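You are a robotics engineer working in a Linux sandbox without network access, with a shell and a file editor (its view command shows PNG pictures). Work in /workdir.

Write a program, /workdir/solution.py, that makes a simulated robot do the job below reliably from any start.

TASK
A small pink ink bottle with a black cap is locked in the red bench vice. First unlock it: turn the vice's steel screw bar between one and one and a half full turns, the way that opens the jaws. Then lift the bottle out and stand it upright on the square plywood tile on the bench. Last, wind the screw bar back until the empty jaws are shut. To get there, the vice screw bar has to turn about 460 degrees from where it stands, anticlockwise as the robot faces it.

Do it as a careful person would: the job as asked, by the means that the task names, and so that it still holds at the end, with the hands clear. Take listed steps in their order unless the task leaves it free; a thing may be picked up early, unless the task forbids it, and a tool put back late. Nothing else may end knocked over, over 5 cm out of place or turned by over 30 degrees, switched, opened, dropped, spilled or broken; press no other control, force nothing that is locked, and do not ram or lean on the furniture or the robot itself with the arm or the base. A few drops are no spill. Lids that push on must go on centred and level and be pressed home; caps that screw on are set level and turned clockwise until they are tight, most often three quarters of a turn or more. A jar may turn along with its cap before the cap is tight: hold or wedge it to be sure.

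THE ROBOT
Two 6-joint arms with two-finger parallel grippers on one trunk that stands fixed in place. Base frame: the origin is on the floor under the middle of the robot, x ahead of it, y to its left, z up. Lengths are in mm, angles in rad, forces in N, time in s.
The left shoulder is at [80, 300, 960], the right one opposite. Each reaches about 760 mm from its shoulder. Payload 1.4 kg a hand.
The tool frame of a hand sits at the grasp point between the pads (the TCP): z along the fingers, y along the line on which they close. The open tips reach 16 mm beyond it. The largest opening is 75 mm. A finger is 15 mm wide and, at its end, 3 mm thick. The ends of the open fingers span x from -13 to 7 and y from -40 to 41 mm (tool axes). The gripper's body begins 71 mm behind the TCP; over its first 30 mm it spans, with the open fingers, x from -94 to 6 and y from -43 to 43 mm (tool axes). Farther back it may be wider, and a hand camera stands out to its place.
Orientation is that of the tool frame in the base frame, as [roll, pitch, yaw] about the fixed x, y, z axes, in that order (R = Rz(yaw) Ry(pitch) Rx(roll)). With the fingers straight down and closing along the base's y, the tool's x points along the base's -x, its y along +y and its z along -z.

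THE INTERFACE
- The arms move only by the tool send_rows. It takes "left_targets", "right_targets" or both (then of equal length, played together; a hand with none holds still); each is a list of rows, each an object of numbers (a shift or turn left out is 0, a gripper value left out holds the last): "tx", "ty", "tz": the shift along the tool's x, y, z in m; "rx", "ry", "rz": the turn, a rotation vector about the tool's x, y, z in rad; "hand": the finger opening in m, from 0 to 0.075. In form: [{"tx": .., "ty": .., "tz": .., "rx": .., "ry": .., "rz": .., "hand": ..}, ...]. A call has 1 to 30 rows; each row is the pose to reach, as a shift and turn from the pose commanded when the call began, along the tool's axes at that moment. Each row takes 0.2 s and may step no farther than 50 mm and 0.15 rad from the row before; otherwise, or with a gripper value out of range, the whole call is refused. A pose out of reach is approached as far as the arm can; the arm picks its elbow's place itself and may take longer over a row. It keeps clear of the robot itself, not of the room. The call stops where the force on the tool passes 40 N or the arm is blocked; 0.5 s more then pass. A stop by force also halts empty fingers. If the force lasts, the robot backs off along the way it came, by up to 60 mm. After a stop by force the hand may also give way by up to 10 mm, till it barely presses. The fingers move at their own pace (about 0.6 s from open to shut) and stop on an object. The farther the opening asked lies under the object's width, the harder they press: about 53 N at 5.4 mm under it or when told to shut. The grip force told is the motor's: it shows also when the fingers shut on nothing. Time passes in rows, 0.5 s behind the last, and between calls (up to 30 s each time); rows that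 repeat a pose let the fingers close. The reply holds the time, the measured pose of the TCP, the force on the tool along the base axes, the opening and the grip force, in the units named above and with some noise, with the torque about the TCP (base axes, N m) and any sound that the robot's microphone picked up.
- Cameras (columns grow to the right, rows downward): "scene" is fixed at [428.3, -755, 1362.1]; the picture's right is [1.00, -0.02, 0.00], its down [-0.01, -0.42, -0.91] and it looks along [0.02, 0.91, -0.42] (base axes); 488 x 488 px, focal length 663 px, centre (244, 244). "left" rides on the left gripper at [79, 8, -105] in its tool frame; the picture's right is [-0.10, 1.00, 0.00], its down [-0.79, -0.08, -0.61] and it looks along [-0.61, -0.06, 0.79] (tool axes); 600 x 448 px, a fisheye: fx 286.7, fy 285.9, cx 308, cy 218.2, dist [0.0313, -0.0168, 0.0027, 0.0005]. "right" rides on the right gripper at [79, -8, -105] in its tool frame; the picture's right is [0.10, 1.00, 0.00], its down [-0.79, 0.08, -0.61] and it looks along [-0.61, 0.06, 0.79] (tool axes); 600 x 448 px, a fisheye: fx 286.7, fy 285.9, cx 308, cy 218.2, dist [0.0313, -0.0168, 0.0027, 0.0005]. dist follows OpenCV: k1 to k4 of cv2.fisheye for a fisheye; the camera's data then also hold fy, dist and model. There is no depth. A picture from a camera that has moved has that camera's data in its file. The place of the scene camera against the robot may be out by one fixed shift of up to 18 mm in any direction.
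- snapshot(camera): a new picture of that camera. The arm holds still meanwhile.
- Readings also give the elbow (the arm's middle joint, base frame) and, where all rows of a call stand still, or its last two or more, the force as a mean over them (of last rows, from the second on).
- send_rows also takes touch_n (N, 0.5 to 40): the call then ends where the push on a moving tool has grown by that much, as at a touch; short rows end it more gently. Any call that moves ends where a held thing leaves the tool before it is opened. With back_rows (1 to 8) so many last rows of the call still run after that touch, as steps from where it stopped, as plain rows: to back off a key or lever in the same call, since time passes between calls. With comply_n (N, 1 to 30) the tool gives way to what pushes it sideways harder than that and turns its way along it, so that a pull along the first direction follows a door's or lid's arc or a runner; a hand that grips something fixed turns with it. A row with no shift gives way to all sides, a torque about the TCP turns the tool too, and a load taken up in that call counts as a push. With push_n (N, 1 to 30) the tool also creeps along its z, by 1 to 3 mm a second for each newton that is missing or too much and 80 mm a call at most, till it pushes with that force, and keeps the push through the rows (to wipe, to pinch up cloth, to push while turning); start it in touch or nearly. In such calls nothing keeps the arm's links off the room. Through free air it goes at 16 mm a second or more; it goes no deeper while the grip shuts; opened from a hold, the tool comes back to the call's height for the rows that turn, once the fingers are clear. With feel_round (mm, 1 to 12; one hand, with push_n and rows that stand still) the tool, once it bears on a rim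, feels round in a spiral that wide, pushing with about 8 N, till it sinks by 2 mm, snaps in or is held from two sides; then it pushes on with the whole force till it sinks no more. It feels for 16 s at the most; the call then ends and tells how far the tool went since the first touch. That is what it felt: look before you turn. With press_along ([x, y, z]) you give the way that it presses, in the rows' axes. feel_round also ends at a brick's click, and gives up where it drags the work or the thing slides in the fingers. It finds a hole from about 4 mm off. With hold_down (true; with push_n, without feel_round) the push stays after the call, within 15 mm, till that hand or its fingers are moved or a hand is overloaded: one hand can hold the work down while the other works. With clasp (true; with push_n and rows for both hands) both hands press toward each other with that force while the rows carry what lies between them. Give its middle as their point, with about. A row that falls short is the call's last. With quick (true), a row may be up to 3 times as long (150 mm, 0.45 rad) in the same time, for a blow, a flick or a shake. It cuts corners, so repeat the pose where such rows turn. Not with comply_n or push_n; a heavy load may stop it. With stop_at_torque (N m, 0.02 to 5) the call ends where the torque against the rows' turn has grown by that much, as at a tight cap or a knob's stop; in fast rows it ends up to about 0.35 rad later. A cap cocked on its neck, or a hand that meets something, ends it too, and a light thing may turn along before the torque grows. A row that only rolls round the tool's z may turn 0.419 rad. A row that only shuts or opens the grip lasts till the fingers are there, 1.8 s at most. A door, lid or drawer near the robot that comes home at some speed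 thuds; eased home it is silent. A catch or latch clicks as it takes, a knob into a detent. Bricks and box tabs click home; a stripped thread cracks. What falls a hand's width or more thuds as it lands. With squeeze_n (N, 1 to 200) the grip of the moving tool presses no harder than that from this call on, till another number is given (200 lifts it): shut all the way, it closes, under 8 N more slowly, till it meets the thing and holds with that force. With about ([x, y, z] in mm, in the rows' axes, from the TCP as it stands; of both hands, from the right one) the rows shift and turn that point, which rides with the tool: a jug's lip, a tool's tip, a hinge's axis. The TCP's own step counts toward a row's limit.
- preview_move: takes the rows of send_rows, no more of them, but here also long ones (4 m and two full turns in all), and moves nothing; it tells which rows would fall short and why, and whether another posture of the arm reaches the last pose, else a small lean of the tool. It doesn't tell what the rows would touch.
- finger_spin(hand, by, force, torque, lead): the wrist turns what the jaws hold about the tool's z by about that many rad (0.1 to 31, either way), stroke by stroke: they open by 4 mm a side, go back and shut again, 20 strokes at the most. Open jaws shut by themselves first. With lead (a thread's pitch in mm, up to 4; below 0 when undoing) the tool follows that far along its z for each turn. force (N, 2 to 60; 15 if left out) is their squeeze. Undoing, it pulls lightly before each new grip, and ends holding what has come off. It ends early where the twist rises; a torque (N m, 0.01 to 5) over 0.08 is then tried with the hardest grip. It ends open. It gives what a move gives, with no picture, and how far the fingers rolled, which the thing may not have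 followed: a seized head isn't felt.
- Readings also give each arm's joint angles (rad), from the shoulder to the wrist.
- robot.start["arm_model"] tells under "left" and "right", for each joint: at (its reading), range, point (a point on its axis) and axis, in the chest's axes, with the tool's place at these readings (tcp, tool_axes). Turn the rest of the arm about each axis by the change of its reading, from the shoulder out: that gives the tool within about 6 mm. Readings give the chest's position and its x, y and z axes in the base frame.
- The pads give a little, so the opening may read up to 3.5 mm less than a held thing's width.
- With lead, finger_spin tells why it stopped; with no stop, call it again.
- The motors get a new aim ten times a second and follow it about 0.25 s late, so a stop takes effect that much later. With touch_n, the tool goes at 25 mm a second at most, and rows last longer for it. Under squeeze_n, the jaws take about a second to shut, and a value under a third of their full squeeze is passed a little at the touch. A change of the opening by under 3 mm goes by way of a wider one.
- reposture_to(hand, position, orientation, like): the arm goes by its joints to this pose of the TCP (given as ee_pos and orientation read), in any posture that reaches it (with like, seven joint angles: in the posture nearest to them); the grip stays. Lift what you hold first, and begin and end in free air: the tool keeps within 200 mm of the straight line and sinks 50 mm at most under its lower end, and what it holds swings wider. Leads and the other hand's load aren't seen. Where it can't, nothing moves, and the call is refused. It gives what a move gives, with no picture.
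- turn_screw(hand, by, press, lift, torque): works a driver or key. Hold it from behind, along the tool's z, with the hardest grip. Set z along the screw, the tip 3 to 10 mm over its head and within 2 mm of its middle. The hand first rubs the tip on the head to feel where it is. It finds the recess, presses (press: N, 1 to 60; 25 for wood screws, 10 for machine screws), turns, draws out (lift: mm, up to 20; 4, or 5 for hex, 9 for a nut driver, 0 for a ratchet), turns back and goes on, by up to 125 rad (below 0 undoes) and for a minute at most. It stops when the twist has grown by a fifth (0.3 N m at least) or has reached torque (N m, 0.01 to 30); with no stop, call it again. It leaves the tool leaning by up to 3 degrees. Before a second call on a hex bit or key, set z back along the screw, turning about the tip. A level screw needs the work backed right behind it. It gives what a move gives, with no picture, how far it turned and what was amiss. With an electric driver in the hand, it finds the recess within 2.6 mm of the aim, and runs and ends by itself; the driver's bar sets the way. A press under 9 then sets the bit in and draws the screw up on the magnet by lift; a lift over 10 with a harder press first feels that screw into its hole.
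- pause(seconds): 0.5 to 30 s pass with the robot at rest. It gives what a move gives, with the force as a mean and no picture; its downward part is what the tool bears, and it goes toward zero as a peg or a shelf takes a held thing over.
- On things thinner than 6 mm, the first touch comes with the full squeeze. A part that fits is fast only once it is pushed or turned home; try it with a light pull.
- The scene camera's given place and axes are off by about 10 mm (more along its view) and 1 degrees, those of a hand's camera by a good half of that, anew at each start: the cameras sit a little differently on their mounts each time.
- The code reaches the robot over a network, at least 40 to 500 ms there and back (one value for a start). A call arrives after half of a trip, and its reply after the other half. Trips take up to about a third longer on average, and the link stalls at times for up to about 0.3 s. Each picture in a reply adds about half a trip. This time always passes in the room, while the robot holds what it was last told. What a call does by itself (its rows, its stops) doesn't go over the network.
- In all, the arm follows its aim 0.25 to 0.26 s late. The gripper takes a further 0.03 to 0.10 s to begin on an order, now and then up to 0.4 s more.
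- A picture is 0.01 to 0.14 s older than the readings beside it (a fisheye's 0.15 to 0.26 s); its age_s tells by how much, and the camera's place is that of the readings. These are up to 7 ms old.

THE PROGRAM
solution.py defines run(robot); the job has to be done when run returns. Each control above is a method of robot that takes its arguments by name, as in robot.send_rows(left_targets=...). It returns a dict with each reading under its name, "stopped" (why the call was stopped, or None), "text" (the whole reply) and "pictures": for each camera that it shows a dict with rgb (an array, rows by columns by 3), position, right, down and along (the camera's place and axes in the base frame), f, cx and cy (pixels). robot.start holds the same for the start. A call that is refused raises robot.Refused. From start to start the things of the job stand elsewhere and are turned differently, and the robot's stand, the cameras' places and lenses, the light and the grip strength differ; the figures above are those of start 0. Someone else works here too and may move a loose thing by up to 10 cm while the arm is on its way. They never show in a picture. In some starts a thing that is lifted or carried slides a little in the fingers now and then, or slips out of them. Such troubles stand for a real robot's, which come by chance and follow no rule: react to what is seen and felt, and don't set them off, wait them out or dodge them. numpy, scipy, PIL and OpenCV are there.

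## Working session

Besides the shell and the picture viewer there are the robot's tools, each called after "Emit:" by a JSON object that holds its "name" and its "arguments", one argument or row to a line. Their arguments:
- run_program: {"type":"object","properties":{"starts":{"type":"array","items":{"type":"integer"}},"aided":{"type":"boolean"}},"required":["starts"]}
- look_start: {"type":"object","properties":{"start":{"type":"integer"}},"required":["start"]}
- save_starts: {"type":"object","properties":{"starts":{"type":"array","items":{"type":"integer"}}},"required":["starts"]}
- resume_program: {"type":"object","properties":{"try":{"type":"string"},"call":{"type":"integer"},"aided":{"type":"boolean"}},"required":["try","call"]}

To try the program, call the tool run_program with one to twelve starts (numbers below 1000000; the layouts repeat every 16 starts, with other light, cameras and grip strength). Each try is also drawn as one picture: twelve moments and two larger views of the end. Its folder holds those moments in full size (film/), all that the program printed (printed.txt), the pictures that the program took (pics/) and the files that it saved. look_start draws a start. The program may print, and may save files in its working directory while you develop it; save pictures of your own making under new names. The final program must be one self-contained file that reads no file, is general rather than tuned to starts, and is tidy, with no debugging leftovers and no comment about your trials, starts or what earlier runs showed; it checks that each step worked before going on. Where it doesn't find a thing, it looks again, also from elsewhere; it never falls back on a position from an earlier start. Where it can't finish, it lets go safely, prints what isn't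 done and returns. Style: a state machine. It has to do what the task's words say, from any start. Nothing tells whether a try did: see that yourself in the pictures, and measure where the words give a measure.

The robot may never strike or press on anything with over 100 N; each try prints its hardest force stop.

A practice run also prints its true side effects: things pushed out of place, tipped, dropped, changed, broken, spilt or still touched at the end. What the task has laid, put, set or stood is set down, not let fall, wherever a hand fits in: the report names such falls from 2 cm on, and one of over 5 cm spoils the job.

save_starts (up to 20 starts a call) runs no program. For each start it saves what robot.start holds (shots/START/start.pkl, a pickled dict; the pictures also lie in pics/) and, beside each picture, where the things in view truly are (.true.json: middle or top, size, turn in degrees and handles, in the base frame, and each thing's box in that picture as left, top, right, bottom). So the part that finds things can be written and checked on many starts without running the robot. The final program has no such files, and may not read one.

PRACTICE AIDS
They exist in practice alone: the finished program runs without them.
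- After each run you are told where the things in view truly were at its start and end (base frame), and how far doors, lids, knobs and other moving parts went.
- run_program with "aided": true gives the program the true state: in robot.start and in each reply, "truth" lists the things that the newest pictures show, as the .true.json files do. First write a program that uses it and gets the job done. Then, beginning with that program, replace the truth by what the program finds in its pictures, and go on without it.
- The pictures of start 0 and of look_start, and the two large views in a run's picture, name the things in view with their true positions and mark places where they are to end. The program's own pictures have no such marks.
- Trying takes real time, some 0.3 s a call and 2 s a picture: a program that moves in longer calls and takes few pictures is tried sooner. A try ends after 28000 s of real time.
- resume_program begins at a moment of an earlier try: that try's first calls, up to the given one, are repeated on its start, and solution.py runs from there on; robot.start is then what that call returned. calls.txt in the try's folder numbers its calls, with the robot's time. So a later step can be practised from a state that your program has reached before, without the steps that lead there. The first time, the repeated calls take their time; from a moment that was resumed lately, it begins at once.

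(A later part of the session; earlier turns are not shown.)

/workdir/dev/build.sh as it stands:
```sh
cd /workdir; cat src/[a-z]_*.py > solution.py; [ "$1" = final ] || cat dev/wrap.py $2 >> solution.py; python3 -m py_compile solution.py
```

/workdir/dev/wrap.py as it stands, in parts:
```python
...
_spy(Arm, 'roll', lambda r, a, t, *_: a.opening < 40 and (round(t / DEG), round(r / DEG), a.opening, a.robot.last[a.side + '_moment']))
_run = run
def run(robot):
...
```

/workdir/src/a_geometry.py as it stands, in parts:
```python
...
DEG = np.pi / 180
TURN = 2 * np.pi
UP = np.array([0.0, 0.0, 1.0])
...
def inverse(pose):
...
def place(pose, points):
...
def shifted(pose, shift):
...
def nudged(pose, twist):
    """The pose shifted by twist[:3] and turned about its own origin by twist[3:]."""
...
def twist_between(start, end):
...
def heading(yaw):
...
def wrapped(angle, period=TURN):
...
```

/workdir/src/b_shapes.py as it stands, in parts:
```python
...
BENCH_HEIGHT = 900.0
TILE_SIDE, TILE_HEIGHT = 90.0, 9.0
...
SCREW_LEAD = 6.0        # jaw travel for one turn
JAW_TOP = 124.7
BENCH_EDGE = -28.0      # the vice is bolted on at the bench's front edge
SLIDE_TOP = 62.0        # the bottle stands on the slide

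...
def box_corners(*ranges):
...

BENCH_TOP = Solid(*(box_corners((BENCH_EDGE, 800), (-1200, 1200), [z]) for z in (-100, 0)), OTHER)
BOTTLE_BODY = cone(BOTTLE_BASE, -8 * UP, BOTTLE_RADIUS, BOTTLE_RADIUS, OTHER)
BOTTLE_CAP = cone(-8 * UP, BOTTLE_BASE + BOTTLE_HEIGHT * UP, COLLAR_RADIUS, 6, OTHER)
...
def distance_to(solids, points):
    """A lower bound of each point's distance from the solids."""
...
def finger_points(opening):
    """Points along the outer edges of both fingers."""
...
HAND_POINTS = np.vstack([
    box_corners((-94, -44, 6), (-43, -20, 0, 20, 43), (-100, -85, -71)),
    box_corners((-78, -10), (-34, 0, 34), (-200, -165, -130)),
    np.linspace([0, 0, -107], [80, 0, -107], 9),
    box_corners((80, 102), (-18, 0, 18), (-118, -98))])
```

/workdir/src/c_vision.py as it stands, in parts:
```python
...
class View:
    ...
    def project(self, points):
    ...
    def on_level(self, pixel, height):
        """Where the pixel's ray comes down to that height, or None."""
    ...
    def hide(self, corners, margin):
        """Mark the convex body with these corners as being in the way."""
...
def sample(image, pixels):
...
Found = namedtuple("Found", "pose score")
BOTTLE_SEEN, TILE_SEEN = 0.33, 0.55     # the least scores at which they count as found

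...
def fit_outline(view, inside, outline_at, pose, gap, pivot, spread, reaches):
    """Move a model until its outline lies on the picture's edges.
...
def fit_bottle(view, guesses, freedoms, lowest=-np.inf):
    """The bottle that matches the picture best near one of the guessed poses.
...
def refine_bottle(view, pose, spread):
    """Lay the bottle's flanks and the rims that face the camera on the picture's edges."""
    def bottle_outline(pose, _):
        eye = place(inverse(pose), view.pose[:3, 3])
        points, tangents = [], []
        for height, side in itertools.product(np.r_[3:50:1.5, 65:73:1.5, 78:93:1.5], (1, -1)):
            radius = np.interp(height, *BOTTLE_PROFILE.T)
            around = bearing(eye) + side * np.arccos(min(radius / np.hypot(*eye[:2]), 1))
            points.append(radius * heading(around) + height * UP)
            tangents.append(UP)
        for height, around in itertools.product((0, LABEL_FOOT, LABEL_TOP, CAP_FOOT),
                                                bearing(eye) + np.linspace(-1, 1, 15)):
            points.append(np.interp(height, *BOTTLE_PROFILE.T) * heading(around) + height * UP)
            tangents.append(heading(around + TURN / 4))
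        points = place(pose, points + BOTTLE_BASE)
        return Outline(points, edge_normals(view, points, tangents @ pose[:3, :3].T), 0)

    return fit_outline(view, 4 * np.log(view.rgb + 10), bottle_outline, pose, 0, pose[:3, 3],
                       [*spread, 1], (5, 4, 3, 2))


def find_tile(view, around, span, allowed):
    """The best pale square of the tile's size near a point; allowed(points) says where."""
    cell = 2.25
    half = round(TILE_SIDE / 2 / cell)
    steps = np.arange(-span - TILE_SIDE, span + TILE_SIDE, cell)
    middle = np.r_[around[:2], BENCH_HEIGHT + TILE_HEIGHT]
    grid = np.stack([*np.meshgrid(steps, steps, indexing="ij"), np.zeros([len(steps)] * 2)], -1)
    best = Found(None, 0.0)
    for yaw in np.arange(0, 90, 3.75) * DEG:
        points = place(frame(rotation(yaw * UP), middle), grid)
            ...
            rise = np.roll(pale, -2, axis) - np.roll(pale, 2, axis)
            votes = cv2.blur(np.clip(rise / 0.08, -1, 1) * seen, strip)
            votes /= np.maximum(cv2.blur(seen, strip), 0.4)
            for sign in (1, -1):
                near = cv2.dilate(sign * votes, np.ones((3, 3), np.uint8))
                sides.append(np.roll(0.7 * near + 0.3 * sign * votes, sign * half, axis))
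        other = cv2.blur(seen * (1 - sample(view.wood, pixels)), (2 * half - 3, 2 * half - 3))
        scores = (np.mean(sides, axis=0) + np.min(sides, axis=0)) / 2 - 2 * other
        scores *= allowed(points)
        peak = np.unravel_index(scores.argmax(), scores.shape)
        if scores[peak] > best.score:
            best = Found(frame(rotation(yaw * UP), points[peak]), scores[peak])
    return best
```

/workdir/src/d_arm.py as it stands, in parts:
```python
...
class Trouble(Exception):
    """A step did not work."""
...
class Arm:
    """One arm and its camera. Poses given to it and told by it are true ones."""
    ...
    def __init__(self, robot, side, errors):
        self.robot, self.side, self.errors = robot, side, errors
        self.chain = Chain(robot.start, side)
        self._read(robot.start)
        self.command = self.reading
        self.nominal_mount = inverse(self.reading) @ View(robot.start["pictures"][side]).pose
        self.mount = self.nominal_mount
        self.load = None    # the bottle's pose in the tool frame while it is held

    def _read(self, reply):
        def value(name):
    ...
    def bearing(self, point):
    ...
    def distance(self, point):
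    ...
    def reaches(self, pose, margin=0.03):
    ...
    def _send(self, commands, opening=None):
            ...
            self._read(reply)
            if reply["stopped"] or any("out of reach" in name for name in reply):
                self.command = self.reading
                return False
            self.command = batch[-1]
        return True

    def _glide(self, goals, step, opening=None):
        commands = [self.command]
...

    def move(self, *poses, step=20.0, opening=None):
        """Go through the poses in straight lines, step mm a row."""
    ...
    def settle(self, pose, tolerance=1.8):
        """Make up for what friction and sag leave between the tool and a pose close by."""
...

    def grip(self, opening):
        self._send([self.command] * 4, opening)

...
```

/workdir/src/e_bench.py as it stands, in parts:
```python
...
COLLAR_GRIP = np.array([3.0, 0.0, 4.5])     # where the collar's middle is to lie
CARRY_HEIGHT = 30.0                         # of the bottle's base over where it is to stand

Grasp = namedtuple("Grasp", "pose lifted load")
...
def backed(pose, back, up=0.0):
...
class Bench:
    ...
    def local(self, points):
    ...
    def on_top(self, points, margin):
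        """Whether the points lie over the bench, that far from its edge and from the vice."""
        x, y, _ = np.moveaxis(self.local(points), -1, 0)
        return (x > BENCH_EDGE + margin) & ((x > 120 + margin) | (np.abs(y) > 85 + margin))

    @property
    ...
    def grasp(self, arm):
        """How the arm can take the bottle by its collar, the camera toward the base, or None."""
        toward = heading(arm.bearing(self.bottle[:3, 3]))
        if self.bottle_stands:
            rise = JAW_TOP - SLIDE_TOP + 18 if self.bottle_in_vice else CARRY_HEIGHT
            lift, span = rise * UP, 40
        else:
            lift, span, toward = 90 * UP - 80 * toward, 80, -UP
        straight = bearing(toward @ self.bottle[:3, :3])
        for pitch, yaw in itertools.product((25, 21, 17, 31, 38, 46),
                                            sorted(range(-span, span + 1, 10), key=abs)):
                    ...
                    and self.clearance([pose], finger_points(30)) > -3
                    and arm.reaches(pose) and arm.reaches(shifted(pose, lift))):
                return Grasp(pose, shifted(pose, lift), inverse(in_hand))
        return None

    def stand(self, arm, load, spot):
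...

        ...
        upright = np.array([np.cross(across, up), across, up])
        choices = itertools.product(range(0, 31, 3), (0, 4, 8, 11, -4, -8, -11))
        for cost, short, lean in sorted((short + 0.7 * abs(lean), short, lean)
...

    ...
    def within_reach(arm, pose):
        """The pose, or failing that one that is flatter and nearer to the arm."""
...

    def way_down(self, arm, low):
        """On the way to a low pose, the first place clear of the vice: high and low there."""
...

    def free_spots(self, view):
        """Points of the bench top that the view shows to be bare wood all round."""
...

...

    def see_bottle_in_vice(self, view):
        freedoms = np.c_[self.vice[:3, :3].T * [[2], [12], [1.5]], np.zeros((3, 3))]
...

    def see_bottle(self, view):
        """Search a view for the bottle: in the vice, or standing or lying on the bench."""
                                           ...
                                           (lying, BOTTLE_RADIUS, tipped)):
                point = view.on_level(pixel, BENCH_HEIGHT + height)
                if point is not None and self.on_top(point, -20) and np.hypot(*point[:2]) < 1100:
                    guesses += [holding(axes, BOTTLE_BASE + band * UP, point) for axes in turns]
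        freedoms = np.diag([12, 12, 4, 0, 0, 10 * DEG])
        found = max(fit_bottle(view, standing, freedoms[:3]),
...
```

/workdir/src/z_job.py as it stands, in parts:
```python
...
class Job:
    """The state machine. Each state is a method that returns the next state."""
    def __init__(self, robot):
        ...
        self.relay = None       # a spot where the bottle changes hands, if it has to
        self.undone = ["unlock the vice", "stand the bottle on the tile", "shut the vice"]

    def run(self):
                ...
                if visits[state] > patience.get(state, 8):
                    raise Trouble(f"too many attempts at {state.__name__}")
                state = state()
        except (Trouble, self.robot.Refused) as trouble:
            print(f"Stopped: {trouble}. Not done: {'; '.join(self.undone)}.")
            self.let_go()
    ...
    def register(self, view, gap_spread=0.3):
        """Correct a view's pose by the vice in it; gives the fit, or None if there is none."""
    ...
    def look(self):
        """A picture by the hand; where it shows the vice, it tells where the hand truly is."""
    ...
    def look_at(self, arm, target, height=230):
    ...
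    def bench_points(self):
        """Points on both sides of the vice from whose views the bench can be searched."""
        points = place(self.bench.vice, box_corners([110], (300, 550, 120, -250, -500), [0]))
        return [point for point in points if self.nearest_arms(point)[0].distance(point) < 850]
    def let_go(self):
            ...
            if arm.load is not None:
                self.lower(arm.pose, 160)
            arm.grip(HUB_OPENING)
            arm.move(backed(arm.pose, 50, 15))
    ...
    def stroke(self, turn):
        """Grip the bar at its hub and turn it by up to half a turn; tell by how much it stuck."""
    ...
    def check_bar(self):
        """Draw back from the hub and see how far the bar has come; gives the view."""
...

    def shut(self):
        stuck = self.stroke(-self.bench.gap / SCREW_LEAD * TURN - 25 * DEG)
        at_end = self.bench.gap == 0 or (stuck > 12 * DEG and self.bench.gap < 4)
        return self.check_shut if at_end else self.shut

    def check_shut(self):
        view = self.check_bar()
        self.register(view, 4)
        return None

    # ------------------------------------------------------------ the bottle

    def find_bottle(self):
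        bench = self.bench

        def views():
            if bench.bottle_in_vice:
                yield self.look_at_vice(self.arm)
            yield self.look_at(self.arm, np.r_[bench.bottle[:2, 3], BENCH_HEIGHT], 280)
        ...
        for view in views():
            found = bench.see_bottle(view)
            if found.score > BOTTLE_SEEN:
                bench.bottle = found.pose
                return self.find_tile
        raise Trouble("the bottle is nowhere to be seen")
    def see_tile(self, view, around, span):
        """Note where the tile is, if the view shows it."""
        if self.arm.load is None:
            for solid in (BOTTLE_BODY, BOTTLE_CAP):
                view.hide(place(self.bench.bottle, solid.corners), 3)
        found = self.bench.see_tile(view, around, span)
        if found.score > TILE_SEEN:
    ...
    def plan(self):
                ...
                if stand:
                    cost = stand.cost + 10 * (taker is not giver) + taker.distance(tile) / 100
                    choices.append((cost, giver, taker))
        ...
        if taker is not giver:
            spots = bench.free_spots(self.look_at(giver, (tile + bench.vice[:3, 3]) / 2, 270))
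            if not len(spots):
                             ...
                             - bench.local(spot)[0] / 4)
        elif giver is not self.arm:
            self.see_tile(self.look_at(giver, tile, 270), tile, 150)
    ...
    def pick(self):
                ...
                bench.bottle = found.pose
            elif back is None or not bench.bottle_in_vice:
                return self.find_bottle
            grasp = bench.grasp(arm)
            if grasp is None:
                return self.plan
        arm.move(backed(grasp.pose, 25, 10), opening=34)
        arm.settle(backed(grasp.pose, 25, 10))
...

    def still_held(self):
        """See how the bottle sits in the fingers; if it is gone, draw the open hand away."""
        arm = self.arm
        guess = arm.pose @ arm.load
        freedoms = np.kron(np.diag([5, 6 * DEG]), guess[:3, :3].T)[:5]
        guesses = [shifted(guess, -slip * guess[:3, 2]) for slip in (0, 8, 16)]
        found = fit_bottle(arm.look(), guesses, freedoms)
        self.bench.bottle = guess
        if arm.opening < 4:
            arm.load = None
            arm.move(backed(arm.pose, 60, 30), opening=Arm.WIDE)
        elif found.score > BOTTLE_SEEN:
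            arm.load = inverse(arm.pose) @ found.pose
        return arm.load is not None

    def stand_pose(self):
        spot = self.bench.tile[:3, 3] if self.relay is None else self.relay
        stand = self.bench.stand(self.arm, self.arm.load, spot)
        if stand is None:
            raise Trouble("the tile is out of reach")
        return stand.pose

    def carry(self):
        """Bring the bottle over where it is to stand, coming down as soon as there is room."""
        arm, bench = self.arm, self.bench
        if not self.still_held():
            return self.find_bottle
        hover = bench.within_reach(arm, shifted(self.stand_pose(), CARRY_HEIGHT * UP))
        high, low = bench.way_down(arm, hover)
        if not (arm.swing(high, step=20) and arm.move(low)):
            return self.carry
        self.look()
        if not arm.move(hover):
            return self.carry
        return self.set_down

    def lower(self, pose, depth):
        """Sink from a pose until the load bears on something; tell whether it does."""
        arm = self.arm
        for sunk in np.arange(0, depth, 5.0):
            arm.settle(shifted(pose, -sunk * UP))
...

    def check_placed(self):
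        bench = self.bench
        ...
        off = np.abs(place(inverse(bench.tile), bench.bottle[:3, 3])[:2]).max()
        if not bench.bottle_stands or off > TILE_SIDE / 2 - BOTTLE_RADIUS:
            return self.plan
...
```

View /workdir/dev/z.png

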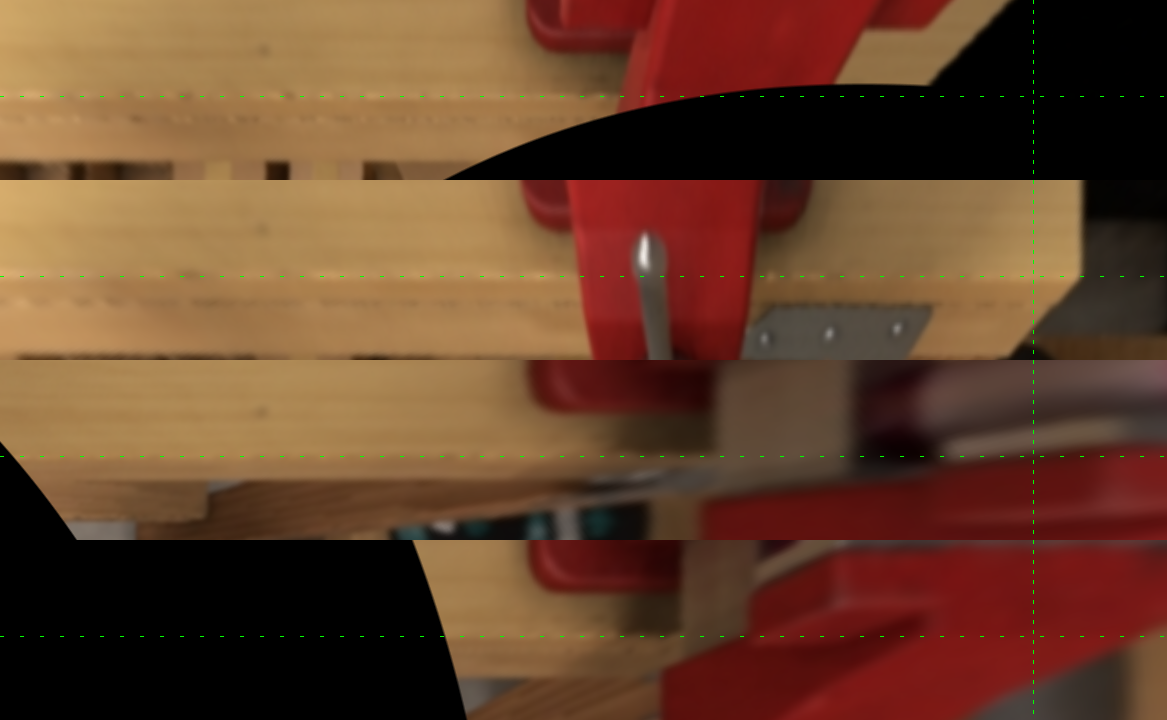

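```bash
cd /workdir && export OMP_NUM_THREADS=1 && cat > dev/ed.py <<'E'
class F:
    def __init__(s,n):
        import glob; s.p=glob.glob(f'/workdir/src/{n}_*.py')[0] if len(n)==1 else n; s.t=open(s.p).read()
    def __enter__(s): return s
    def __exit__(s,e,*a):
        if e is None: open(s.p,'w').write(s.t)
    def rep(s,a,b):
        assert s.t.count(a)==1,(s.t.count(a),a); s.t=s.t.replace(a,b)
    def cut(s,a,b,new):
        i=s.t.index(a); j=s.t.index(b,i) if b else len(s.t); s.t=s.t[:i]+new+s.t[j:]
E
cd dev; python3 - <<'E'
from ed import F
with F('b') as f:
    f.rep("BENCH_EDGE = -28.0      # the vice is bolted on at the bench's front edge\n","BENCH_EDGE, BENCH_END = -40.0, -250.0   # the vice is bolted on near the front right corner\n")
    f.rep("(BENCH_EDGE, 800), (-1200, 1200)","(BENCH_EDGE - 4, 800), (-1200, 1200)")
with F('c') as f:
    f.rep('''def find_tile(view, around, span, allowed):
    """The best pale square of the tile's size near a point; allowed(points) says where."""''','''def find_tile(view, around, span, expected):
    """The best pale square of the tile's size near a point.

    expected(points, yaw) is added to the score of a square that lies like that.
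    """''')
    f.rep("        scores *= allowed(points)\n","        scores += expected(points, yaw)\n")
    f.rep("0.33, 0.55 ","0.33, 0.6  ")
    f.rep('''    return fit_outline(view, 4 * np.log(view.rgb + 10), bottle_outline, pose, 0, pose[:3, 3],
                       [*spread, 1], (5, 4, 3, 2))
''','''    fit = fit_outline(view, 4 * np.log(view.rgb + 10), bottle_outline, pose, 0, pose[:3, 3],
                      [*spread, 1], (5, 4, 3, 3, 2))
    return fit.pose if fit.share > 0.55 else pose
''')
with F('d') as f:
    f.cut('            if reply["stopped"] or any(','            self.command = batch[-1]','''            if reply["stopped"] or any("out of reach" in name for name in reply):
                self._halt(reply)
                return False
''')
    f.rep('''    def _glide(self''','''    def _halt(self, reply):
        """After rows that were cut short, make the present pose the commanded one."""
        self.command = self.reading
        self.halts += 1
        if not reply["stopped"]:
            self._read(self.robot.reposture_to(
                hand=self.side, position=reply[f"{self.side}_ee_pos"],
                orientation=reply[f"{self.side}_orientation"],
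                like=reply[f"{self.side}_joint angles"]))

    def _glide(self''')
    f.rep('''while it is held
''','''while it is held
        self.halts = 0      # how many moves were cut short
''')
    f.rep('''    def grip(self''','''    def sink(self, depth):
        """Go down until the soft arm stays behind, and ease off; tell whether it did."""
        for _ in range(int(depth / 8) + 2):
            moved = self._glide([shifted(self.command, -8 * UP)], 3)
            if not moved or self.reading[2, 3] - self.command[2, 3] > 14:
                self._glide([self.reading], 6)
                return True
        return False

    def grip(self''')
with F('e') as f:
    f.rep("CARRY_HEIGHT = 30.0","CARRY_HEIGHT = 32.0")
    f.rep("        return (x > BENCH_EDGE + margin) & ((x > 120 + margin) | (np.abs(y) > 85 + margin))\n",
      "        return ((x > BENCH_EDGE + margin) & (y > BENCH_END + margin)\n                & ((x > 120 + margin) | (np.abs(y) > 85 + margin)))\n")
    f.rep("(25, 21, 17, 31, 38, 46)","(25, 21, 17, 13, 31, 38, 46)")
    f.rep('''                    and arm.reaches(pose) and arm.reaches(shifted(pose, lift))):
                return Grasp(pose, shifted(pose, lift), inverse(in_hand))''','''                    and arm.reaches(pose) and arm.reaches(shifted(pose, lift))):
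                return Grasp(pose, shifted(pose, lift), inverse(in_hand))''')
    f.cut("        if self.bottle_stands:\n            rise","        else:\n            lift, span, toward",'''        if self.bottle_in_vice:
            lift, span = (JAW_TOP - SLIDE_TOP + 18) * UP, 40
        elif self.bottle_stands:
            lift, span = CARRY_HEIGHT * UP - 8 * toward, 40
''')
    f.rep("range(0, 31, 3)","range(0, 34, 3)")
    f.cut("    def way_down(","    def free_spots",'''    def way_over(self, arm, goal):
        """The poses by which a load goes straight to a goal, as low as the vice allows."""
        points = np.vstack([HAND_POINTS, finger_points(arm.opening),
                            place(arm.load, BOTTLE_BODY.corners)])
        twist, poses, rises = twist_between(arm.pose, goal), [], []
        for share in np.linspace(0, 1, int(np.linalg.norm(twist[:2]) / 20) + 2):
            pose = nudged(arm.pose, share * twist)
            pose[2, 3], rise = goal[2, 3], 0
            while distance_to(self.solids, self.local(place(pose, points)) + rise * UP).min() < 18:
                rise += 4
            poses.append(pose)
            rises.append(rise)
        return [self.within_reach(arm, shifted(pose, max(rises[max(i - 1, 0):i + 2]) * UP))
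                for i, pose in enumerate(poses)]

''')
    f.cut("    def free_spots","    def see_bottle_in_vice",'''    def relay_spot(self, view, giver, taker):
        """A bare spot of the bench in both arms' reach, not needlessly near the edge, or None."""
        spots = place(self.vice, box_corners(np.arange(50, 200, 6) + BENCH_EDGE,
                                             np.arange(165, 700, 15), [0]))
        pixels = view.project(spots[:, None] + box_corners(*[np.arange(-24, 25, 8)] * 2, [0]))
        bare = sample(view.wood * view.free, pixels).mean(1) > 0.97
        apart = np.linalg.norm(spots - self.tile[:3, 3], axis=1) > TILE_SIDE + 10
        return min(spots[bare & apart], default=None,
                   key=lambda spot: max(giver.distance(spot) - 10, taker.distance(spot), 680)
                   - self.local(spot)[0] / 4)

    def see_tile(self, view, around, span):
        """Search a view for the tile; where it lay last, less of it needs to show."""
        def expected(points, yaw):
            scores = self.on_top(points, 35) - 1.0
            if self.tile is not None:
                off = np.linalg.norm(points - self.tile[:3, 3], axis=-1)
                aligned = abs(wrapped(yaw - bearing(self.tile[:3, 0]), TURN / 4)) < 6 * DEG
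                scores += 0.25 * (off < 14) * aligned - 0.15 * (off > 140)
            return scores

        for solid in self.solids:
            view.hide(place(self.vice, solid.corners), 2)
        for solid in (BOTTLE_BODY, BOTTLE_CAP):
            view.hide(place(self.bottle, solid.corners), 2)
        return find_tile(view, around, span, expected)

''')
    f.cut("        freedoms = np.diag([12, 12, 4, 0, 0, 10 * DEG])",None,'''        freedoms = np.diag([12, 12, 6, 0, 0, 10 * DEG])
        found = max(fit_bottle(view, standing, freedoms[:3]),
                    fit_bottle(view, lying, freedoms[[0, 1, 2, 5]]), key=lambda each: each.score)
        if found.score < BOTTLE_SEEN:
            return self.see_bottle_in_vice(view)
        spread = [15, 15, 10, DEG, DEG, 10 * DEG]
        return Found(refine_bottle(view, found.pose, spread), found.score)
''')
    f.rep("view.on_level(pixel, BENCH_HEIGHT + height)","view.on_level(pixel, BENCH_HEIGHT + TILE_HEIGHT / 2 + height)")
with F('z') as f:
    f.rep('''                    raise Trouble(f"too many attempts at {state.__name__}")
''','''                    raise Trouble(f"too many attempts at {state.__name__}")
                if sum(arm.halts for arm in self.arms) > 8:
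                    raise Trouble("the arms keep being stopped")
''')
    f.rep('''        """Points on both sides of the vice from whose views the bench can be searched."""
        points = place(self.bench.vice, box_corners([110], (300, 550, 120, -250, -500), [0]))''','''        """Points from whose views the bench can be searched."""
        points = place(self.bench.vice, box_corners([110], (300, 550, 120, -100), [0]))''')
    f.rep("                self.lower(arm.pose, 160)\n","                arm.sink(160)\n")
    f.cut("    def shut(self)","    # ------------------------------------------------------------ the bottle",'''    def shut(self):
        self.stroke(-self.bench.gap / SCREW_LEAD * TURN - 10 * DEG)
        return self.shut if self.bench.gap > 0.5 else self.check_shut

    def check_shut(self):
        """The jaws are shut if they look it and the bar goes no farther."""
        self.check_bar()
        before = self.bench.turned
        self.stroke(-30 * DEG)
        fit = self.register(self.check_bar(), 4)
        if before - self.bench.turned > 15 * DEG:
            return self.check_shut
        if fit and fit.gap > 5:
            raise Trouble("the screw bar goes no farther, though the jaws are open")
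        self.undone.remove("shut the vice")
        return self.check_placed

''')
    f.cut("        if self.arm.load is None:\n            for solid","        found = self.bench.see_tile","")
    f.cut("            spots = bench.free_spots","        elif giver is not self.arm",'''            view = self.look_at(giver, (tile + bench.vice[:3, 3]) / 2, 270)
            self.relay = bench.relay_spot(view, giver, taker)
            if self.relay is None:
                raise Trouble("there is no room to pass the bottle from hand to hand")
''')
    f.rep("10 * (taker is not giver)","16 * (taker is not giver)")
    f.cut("            found = bench.see_bottle(view)\n            if found.score > BOTTLE_SEEN:\n                bench.bottle = found.pose\n            elif","            grasp = bench.grasp(arm)\n            if grasp is None",'''            if back is None or not bench.bottle_in_vice:
                found = bench.see_bottle(view)
                if found.score < BOTTLE_SEEN:
                    return self.find_bottle
                bench.bottle = found.pose
''')
    f.cut("    def still_held","    def check_placed",'''    def still_held(self):
        """See how the bottle sits in the fingers; if it is gone, draw the open hand away."""
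        arm = self.arm
        view, guess = arm.look(), arm.pose @ arm.load
        freedoms = np.kron(np.diag([5, 6 * DEG]), guess[:3, :3].T)[:5]
        guesses = [shifted(guess, -slip * guess[:3, 2]) for slip in (0, 8, 16)]
        found = fit_bottle(view, guesses, freedoms)
        self.bench.bottle = guess
        if arm.opening < 4:
            arm.load = None
            arm.move(backed(arm.pose, 60, 30), opening=Arm.WIDE)
        elif found.score > BOTTLE_SEEN:
            self.bench.bottle = refine_bottle(view, found.pose, [6] * 3 + [8 * DEG] * 3)
            arm.load = inverse(arm.pose) @ self.bench.bottle
        return arm.load is not None

    def stand_pose(self):
        spot = self.bench.tile[:3, 3] if self.relay is None else self.relay
        stand = self.bench.stand(self.arm, self.arm.load, spot)
        if stand is None:
            raise Trouble("the tile is out of reach")
        self.short = stand.short
        return stand.pose

    def carry(self):
        """Bring the bottle to just before its place, and see whether the tile still lies there."""
        arm, bench = self.arm, self.bench
        if not self.still_held():
            return self.find_bottle
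        goal = self.stand_pose()
        goal = shifted(goal, CARRY_HEIGHT * UP - 30 * heading(bearing(goal[:3, 2])))
        if not arm.move(*bench.way_over(arm, goal), step=25):
            arm.move(bench.within_reach(arm, shifted(arm.pose, 30 * UP)))
            self.look()
            return self.carry
        return self.set_down

    def set_down(self):
        arm, bench = self.arm, self.bench
        view = self.look()
        if not self.still_held():
            return self.find_bottle
        if self.relay is None:
            bench.see_tile(view, bench.tile[:3, 3], 130)
        above = bench.within_reach(arm, shifted(self.stand_pose(), 12 * UP))
        arm.move(above, step=8)
        arm.settle(above, 2.5)
        if not arm.sink(40):
            return self.carry
        bench.bottle = arm.pose @ arm.load
        arm.grip(45)
        arm.load = None
        arm.move(backed(arm.pose, 60, 15), step=12)
        return self.check_placed

''')
    f.cut("        if not bench.bottle_stands or off >","\n\ndef run",'''        if not bench.bottle_stands or off > np.clip(self.short + 12, 22, 36):
            return self.plan
        self.undone = [step for step in self.undone if step == "shut the vice"]
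        return self.shut if self.undone else None
''')
    f.rep("        self.undone = [\"unlock","        self.short = 0          # how far short of its place the arm had to stand the bottle\n        self.undone = [\"unlock")
E
cat > noshut.py <<'E'
Job.shut = lambda self: None
E
sed -i "s/^_run = run/_spy(Arm, 'sink', lambda r, a, d: (r, _P(a.pose), 'base', a.load is not None and place(a.pose @ a.load, BOTTLE_BASE).round(1)))\n_run = run/" wrap.py; cd ..; sh dev/build.sh dev dev/noshut.py
```

```text
(no output)
```

Emit:
{"name": "run_program", "arguments": {
  "starts": [5,8,13,9,11,12],
  "aided": true
}}

```text
start 5: the program ran to its end; ended at 194 s after 122 calls; force stops 0; side effects: none; picture: runs/008_start5/film.png
truly, at the start (base frame, mm): vice screw bar middle [612.0, -200.0, 946.0], turned to 2340.0 degrees (shut 0.0, open 200.0); settled ink bottle middle [703.0, -200.0, 1010.0], turned 0.0 degrees; plywood tile middle [821.0, 152.0, 904.0], turned 177.0 degrees; vice jaw middle [687.0, -200.0, 970.0], slid to 39.0 (shut 0.0, open 80.0)
truly, at the end (base frame, mm): vice screw bar middle [604.0, -200.0, 946.0], turned to 2799.0 degrees (shut 0.0, open 200.0); settled ink bottle middle [811.0, 153.0, 956.0], turned 28.0 degrees; plywood tile middle [821.0, 152.0, 904.0], turned 177.0 degrees; vice jaw middle [679.0, -200.0, 970.0], slid to 46.6 (shut 0.0, open 80.0)
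truly, parts that move: vice screw bar turns from 0 (shut) to 200 (open) degrees: 2340 at the start, 2340 to 2799 on the way, 2799 at the end; vice jaw slides from 0 (shut) to 80 (open) mm: 39 at the start, 39 to 46.6 on the way, 46.6 at the end

start 8: the program ran to its end; ended at 210 s after 123 calls; force stops 0; side effects: none; picture: runs/008_start8/film.png
truly, at the start (base frame, mm): vice screw bar middle [512.0, -300.0, 946.0], turned to 2340.0 degrees (shut 0.0, open 200.0); settled ink bottle middle [603.0, -300.0, 1010.0], turned 0.0 degrees; plywood tile middle [781.0, 16.0, 904.0], turned 91.0 degrees; vice jaw middle [587.0, -300.0, 970.0], slid to 39.0 (shut 0.0, open 80.0)
truly, at the end (base frame, mm): vice screw bar middle [504.0, -300.0, 946.0], turned to 2798.4 degrees (shut 0.0, open 200.0); settled ink bottle middle [770.0, 24.0, 956.0], turned 29.0 degrees; plywood tile middle [781.0, 16.0, 904.0], turned 91.0 degrees; vice jaw middle [579.0, -300.0, 970.0], slid to 46.6 (shut 0.0, open 80.0)
truly, parts that move: vice screw bar turns from 0 (shut) to 200 (open) degrees: 2340 at the start, 2336.7 to 2798.4 on the way, 2798.4 at the end; vice jaw slides from 0 (shut) to 80 (open) mm: 39 at the start, 38.9 to 46.6 on the way, 46.6 at the end

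start 13: the program ran to its end; ended at 156 s after 107 calls; force stops 0; side effects: none; picture: runs/008_start13/film.png
truly, at the start (base frame, mm): vice screw bar middle [462.0, -300.0, 946.0], turned to 2340.0 degrees (shut 0.0, open 200.0); settled ink bottle middle [553.0, -300.0, 1010.0], turned 0.0 degrees; plywood tile middle [775.0, -22.0, 904.0], turned -132.0 degrees; vice jaw middle [537.0, -300.0, 970.0], slid to 39.0 (shut 0.0, open 80.0); new ball bearing middle [761.0, 130.0, 906.0], turned -90.0 degrees
truly, at the end (base frame, mm): vice screw bar middle [454.0, -300.0, 946.0], turned to 2796.7 degrees (shut 0.0, open 200.0); settled ink bottle middle [764.0, -25.0, 956.0], turned 22.0 degrees; plywood tile middle [775.0, -22.0, 904.0], turned -132.0 degrees; vice jaw middle [529.0, -300.0, 970.0], slid to 46.6 (shut 0.0, open 80.0)
truly, parts that move: vice screw bar turns from 0 (shut) to 200 (open) degrees: 2340 at the start, 2340 to 2796.7 on the way, 2796.7 at the end; vice jaw slides from 0 (shut) to 80 (open) mm: 39 at the start, 39 to 46.6 on the way, 46.6 at the end

start 9: the program ran to its end; ended at 147 s after 91 calls; force stops 0; side effects: none; picture: runs/008_start9/film.png
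truly, at the start (base frame, mm): vice screw bar middle [462.0, -300.0, 946.0], turned to 2340.0 degrees (shut 0.0, open 200.0); settled ink bottle middle [553.0, -300.0, 1010.0], turned 0.0 degrees; plywood tile middle [706.0, -117.0, 904.0], turned -31.0 degrees; vice jaw middle [537.0, -300.0, 970.0], slid to 39.0 (shut 0.0, open 80.0); new ball bearing middle [716.0, 182.0, 906.0], turned -90.0 degrees
truly, at the end (base frame, mm): vice screw bar middle [454.0, -300.0, 946.0], turned to 2793.9 degrees (shut 0.0, open 200.0); settled ink bottle middle [715.0, -117.0, 956.0], turned 16.0 degrees; plywood tile middle [708.0, -117.0, 904.0], turned -31.0 degrees; vice jaw middle [529.0, -300.0, 970.0], slid to 46.6 (shut 0.0, open 80.0)
truly, parts that move: vice screw bar turns from 0 (shut) to 200 (open) degrees: 2340 at the start, 2340 to 2794 on the way, 2793.9 at the end; vice jaw slides from 0 (shut) to 80 (open) mm: 39 at the start, 39 to 46.6 on the way, 46.6 at the end

start 11: the program ran to its end; ended at 218 s after 124 calls; force stops 0; side effects: none; picture: runs/008_start11/film.png
truly, at the start (base frame, mm): vice screw bar middle [562.0, -150.0, 946.0], turned to 2340.0 degrees (shut 0.0, open 200.0); settled ink bottle middle [653.0, -150.0, 1010.0], turned 0.0 degrees; plywood tile middle [695.0, 258.0, 904.0], turned 40.0 degrees; vice jaw middle [637.0, -150.0, 970.0], slid to 39.0 (shut 0.0, open 80.0); new filament spool middle [490.0, -676.0, 932.0], turned -180.0 degrees; new ball bearing middle [816.0, 340.0, 906.0], turned -90.0 degrees
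truly, at the end (base frame, mm): vice screw bar middle [554.0, -150.0, 946.0], turned to 2797.6 degrees (shut 0.0, open 200.0); settled ink bottle middle [701.0, 261.0, 956.0], turned 34.0 degrees; plywood tile middle [695.0, 258.0, 904.0], turned 40.0 degrees; new filament spool middle [490.0, -676.0, 932.0], turned -180.0 degrees; vice jaw middle [629.0, -150.0, 970.0], slid to 46.6 (shut 0.0, open 80.0); damp filament spool middle [190.0, -706.0, 932.0], turned -180.0 degrees
truly, parts that move: vice screw bar turns from 0 (shut) to 200 (open) degrees: 2340 at the start, 2340 to 2797.6 on the way, 2797.6 at the end; vice jaw slides from 0 (shut) to 80 (open) mm: 39 at the start, 39 to 46.6 on the way, 46.6 at the end

start 12: the program ran to its end; ended at 149 s after 86 calls; force stops 0; side effects: none; picture: runs/008_start12/film.png
truly, at the start (base frame, mm): vice screw bar middle [462.0, -300.0, 946.0], turned to 2340.0 degrees (shut 0.0, open 200.0); settled ink bottle middle [553.0, -300.0, 1010.0], turned 0.0 degrees; plywood tile middle [683.0, 147.0, 904.0], turned 16.0 degrees; vice jaw middle [537.0, -300.0, 970.0], slid to 39.0 (shut 0.0, open 80.0); new ball bearing middle [716.0, 320.0, 906.0], turned -90.0 degrees
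truly, at the end (base frame, mm): vice screw bar middle [454.0, -300.0, 946.0], turned to 2799.9 degrees (shut 0.0, open 200.0); settled ink bottle middle [677.0, 142.0, 956.0], turned 34.0 degrees; plywood tile middle [683.0, 147.0, 904.0], turned 16.0 degrees; vice jaw middle [529.0, -300.0, 970.0], slid to 46.7 (shut 0.0, open 80.0); new ball bearing middle [716.0, 320.0, 906.0], turned -90.0 degrees
truly, parts that move: vice screw bar turns from 0 (shut) to 200 (open) degrees: 2340 at the start, 2340 to 2799.9 on the way, 2799.9 at the end; vice jaw slides from 0 (shut) to 80 (open) mm: 39 at the start, 39 to 46.7 on the way, 46.7 at the end
```

```bash
cd /workdir && cat > dev/show.sh <<'E'
# show.sh RUN [from-state]
sed -n "/== ${2:-find_bottle}/,\$p" /workdir/runs/$1/printed.txt | grep -v '^ *$' | sed "s/'//g; s/, / /g; s/\.0\b//g" | cut -c1-150
E
sh dev/show.sh 008_start8; echo; sh dev/show.sh 008_start9 carry; grep -h '!!' runs/008*/printed.txt
```

```text
== find_bottle t 83.8 cpu 6 (turned 456) right
  [52r] (bottle [595 -300 1010] 0) (d tile [781 16 904] 0)
      fit_vice 329 0.86 gap 46.6 [ 0.  -3.2 -0.2  0.  -0.   0.5]
      see_bottle 0.56 ([612 -330.9 1031.8] yaw 0 pitch -90)
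== find_tile t 85.7 cpu 7 (turned 456) right
  [54s] (bottle [595 -300 1010] 0) (d tile [781 16 904] 0)
      fit_vice 478 0.94 gap 46.7 [ 11.2 -16.6 -17.6   1.3   0.9  -0.1]
      find_tile 0.98 [792. -12. 909.]
  [56r] (bottle [595 -300 1010] 0) (d tile [781 16 904] 0)
      fit_vice 266 0.86 gap 46.6 [-1.9 -0.5 -1.2 -0.2 -0.3 -0. ]
      find_tile 1 [791. -14. 909.]
== plan t 92.7 cpu 8 (turned 456) right
      grasp left None
      grasp right ([609.2 -330.8 1036.4] yaw -3 pitch 25)
      stand left (([761.7 -1.5 983.5] yaw -23 pitch 14) 15 22.7)
      stand right None
  [58r] (bottle [595 -300 1010] 0) (d tile [781 16 904] 0)
      fit_vice 310 0.82 gap 46.7 [ 0.3 -0.1 -0.2 -0.1 -0.1  0.3]
== pick t 97.5 cpu 11 (turned 456) right
  [60r] (bottle [595 -300 1010] 0) (d tile [781 16 904] 0)
      fit_vice 329 0.79 gap 46.6 [ 1.1 -2.   0.9  0.   0.2  0.3]
      fit_vice 330 0.79 gap 46.6 [ 1.1 -2.   0.9  0.   0.2  0.3]
      see_bottle 0.58 ([612 -330.8 1031.4] yaw 0 pitch -90)
      grasp right ([609.2 -330.7 1036] yaw -3 pitch 25)
  [62r] (bottle [595 -300 1010] 0) (d tile [781 16 904] 0)
      fit_vice 152 0.62 gap 46.6 [ 0.2 -0.6 -1.6 -0.1 -0.   0.4]
      fit_vice 152 0.62 gap 46.6 [ 0.2 -0.6 -1.6 -0.1 -0.   0.4]
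      grasp right ([609.2 -330.7 1036] yaw -3 pitch 25)
  [64r] (bottle [595 -300 1010] 0) (d tile [781 16 904] 0)
      fit_vice 112 0.64 gap 46.6 [ 0.2 -0.3 -0.3 -0.1  0.   0.2]
      fit_vice 112 0.64 gap 46.6 [ 0.2 -0.3 -0.3 -0.1  0.   0.2]
      grasp right ([609.2 -330.7 1036] yaw -3 pitch 25)
      settle [ 1.   0.6  1.1  0.1 -0.4  0.1] z 1057.6
      settle [ 0.4 -0.3  0.6 -0.  -0.   0. ] z 1036.6
      grip 19.6 ([609.1 -331 1035] yaw -3 pitch 25.1)
      settle [-0.4  0.4 -1.6 -0.1  0.4  0. ] z 1115.1
== carry t 119.8 cpu 12 (turned 456) right
  [74r] (bottle [594 -301 1086] 1) (d tile [781 16 904] 0)
      still_held 19.6 ([7.3 -0.3 3.2] pitch 27 roll 0)
      stand right (([667.5 12.6 977.1] yaw 27 pitch 23.1) 0 2.8)
== set_down t 126.1 cpu 13 (turned 456) right
  [76r] (bottle [626 22 971] 1) (d tile [781 16 904] 0)
      fit_vice 0 0 gap 46.6 [ 0.  0.  0. -0.  0.  0.]
      fit_vice 0 0 gap 46.6 [ 0.  0.  0. -0.  0.  0.]
  [77r] (bottle [626 22 971] 1) (d tile [781 16 904] 0)
      still_held 19.6 ([11.3 -0.3 5.6] pitch 26 roll 1)
      stand right (([666.7 12.1 981.8] yaw 27 pitch 21.7) 0 2.8)
      settle [-0.1 -0.6 -1.2 -0.1  0.2 -0.1] z 992.5
      sink True ([671.3 13.4 985.4] yaw 27 pitch 19.3) base [679.4  17.6 905.3]
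== check_placed t 140.9 cpu 13 (turned 456) right
  [88r] (bottle [662 45 947] 0) (d tile [781 16 904] 0)
      fit_vice 233 0.94 gap 46.6 [-0.7  1.6 -1.6 -0.5 -0.2 -0.2]
      see_bottle 0.49 ([677.8 16.8 969.3] yaw -32 pitch -89.8)
      find_tile 1.25 [794.  -9. 909.]
== plan t 145.6 cpu 14 (turned 456) right
      grasp left ([675.3 17.9 974] yaw -25 pitch 25.2)
      stand left (([761.8 4.7 983.5] yaw -23 pitch 14) 18 25.7)
      stand right None
      grasp right ([675 15.3 973.8] yaw 27 pitch 21.1)
      stand left (([761.8 4.7 983.5] yaw -23 pitch 14) 18 25.7)
      stand right None
  [91l] (bottle [662 45 947] 0) (d tile [781 16 904] 0)
      fit_vice 459 0.89 gap 46.6 [-4.3 -0.4 -3.9  2.8 -0.3 -0.1]
      find_tile 0.84 [793. -12. 909.]
== pick t 156.6 cpu 18 (turned 456) left
  [93l] (bottle [662 45 947] 0) (d tile [781 16 904] 0)
      fit_vice 438 0.92 gap 46.6 [ 2.1  3.6 -1.7 -0.1  0.1 -0.3]
      see_bottle 0.58 ([679.5 15.1 964.5] yaw -94 pitch -89.9)
      grasp left ([676.9 16.3 969.1] yaw -25 pitch 25.1)
  [95l] (bottle [662 45 947] 0) (d tile [781 16 904] 0)
      fit_vice 349 0.9 gap 46.6 [-1.4 -5.3 -0.   0.   0.6 -0.1]
      see_bottle 0.56 ([676.3 16.5 966.1] yaw 141 pitch -89.5)
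      grasp left ([673.7 17.7 970.7] yaw -25 pitch 24.5)
  [97l] (bottle [662 45 947] 0) (d tile [781 16 904] 0)
      fit_vice 333 0.89 gap 46.6 [ 0.3 -1.7  1.8  0.   0.3 -0. ]
      see_bottle 0.6 ([675.6 16 965.9] yaw 138 pitch -89.3)
      grasp left ([673 17.2 970.5] yaw -25 pitch 24.4)
      settle [-0.6  0.2 -1.4  0.1  0.1 -0.1] z 989.4
      settle [-0.8 -0.  -0.7  0.1  0.3 -0.2] z 969.7
      grip 19.2 ([672.7 17.2 970.2] yaw -25 pitch 24.4)
      settle [-0.5 -1.6 -1.2  0.2  0.5 -0.3] z 1001.3
== carry t 179.1 cpu 20 (turned 456) left
  [107l] (bottle [656 48 978] 1) (d tile [781 16 904] 0)
      still_held 19.2 ([2.4 0.1 2] pitch 28 roll 1)
      stand left (([754.7 3.7 982.3] yaw -23 pitch 16.7) 27 34.7)
== set_down t 182.6 cpu 21 (turned 456) left
  [109l] (bottle [713 41 985] 6) (d tile [781 16 904] 0)
      fit_vice 154 0.95 gap 46.6 [ 6.7  0.  -0.7  0.1  0.3 -1.1]
  [110l] (bottle [714 41 985] 6) (d tile [781 16 904] 0)
      still_held 19.5 ([2.4 0.1 3] pitch 27 roll 0)
      find_tile 0.9 [786.  -7. 909.]
      stand left (([759.4 1.7 982.6] yaw -23 pitch 15.6) 21 28.7)
      settle [-0.  -1.5 -0.1  0.1  0.1 -0.1] z 994.5
      sink True ([760.9 0.4 981] yaw -23 pitch 11.8) base [779.   -7.4 912.2]
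== check_placed t 199.8 cpu 22 (turned 456) left
  [122l] (bottle [770 24 956] 0) (d tile [781 16 904] 0)
      fit_vice 446 0.92 gap 46.6 [ 0.1  2.6 -1.3 -0.1 -0.1 -0.3]
      see_bottle 0.55 ([792.3 -7.6 972.8] yaw -65 pitch -89.7)
      find_tile 1.06 [793.  -7. 909.]

== carry t 112.2 cpu 10 (turned 458) right
  [72r] (bottle [545 -303 1087] 1) (d tile [706 -117 904] 0)
      still_held 19.4 ([3.3 0.2 5.4] pitch 27 roll 0)
      stand right (([709.1 -116 982.3] yaw 16 pitch 26.6) 0 0)
== set_down t 117.2 cpu 11 (turned 458) right
  [74r] (bottle [672 -134 983] 3) (d tile [706 -117 904] 0)
      fit_vice 39 0.91 gap 46.6 [ 7.8 -0.1 -2.6  0.2  0.4 -2.2]
  [75r] (bottle [672 -134 983] 3) (d tile [706 -117 904] 0)
      still_held 19.4 ([3.9 -0 4.3] pitch 26 roll 0)
      find_tile 1.12 [ 708. -112.  909.]
      stand right (([710.3 -115.5 982.4] yaw 16 pitch 26.4) 0 0)
      settle [-0.3  0.1 -5.2  0.   0.5  0.1] z 989.2
      sink True ([717.9 -113.3 984.2] yaw 16 pitch 21.7) base [ 725.7 -111.1  911.2]
== check_placed t 137.7 cpu 11 (turned 458) right
  [90r] (bottle [715 -117 956] 0) (d tile [708 -117 904] 0)
      fit_vice 266 0.99 gap 46.7 [-0.3 -0.2 -1.3 -0.1 -0.1 -0.1]
      see_bottle 0.58 ([725.2 -113.1 975.8] yaw -11 pitch -89.9)
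      find_tile 0.74 [ 707. -114.  909.]
  !![67] {'stopped': 'stopped in row 8 (right hand): the held thing left the tool; the commanded pose is now the measured one', 'stopped in row 8 (right hand)': 'the held thing left the tool; the commanded pose is now the measure
  !![33] {'right hand out of reach, approached as far as the arm can': 'row 9 (row 9: joint 4 at its end (1 is at the shoulder); short by 2.0 mm and 0.209 rad)'}
  !![40] {'right hand out of reach, approached as far as the arm can': "row 1 (row 1: the arm can't take that pose from this posture; short by 0.0 mm and 0.052 rad)"}
```

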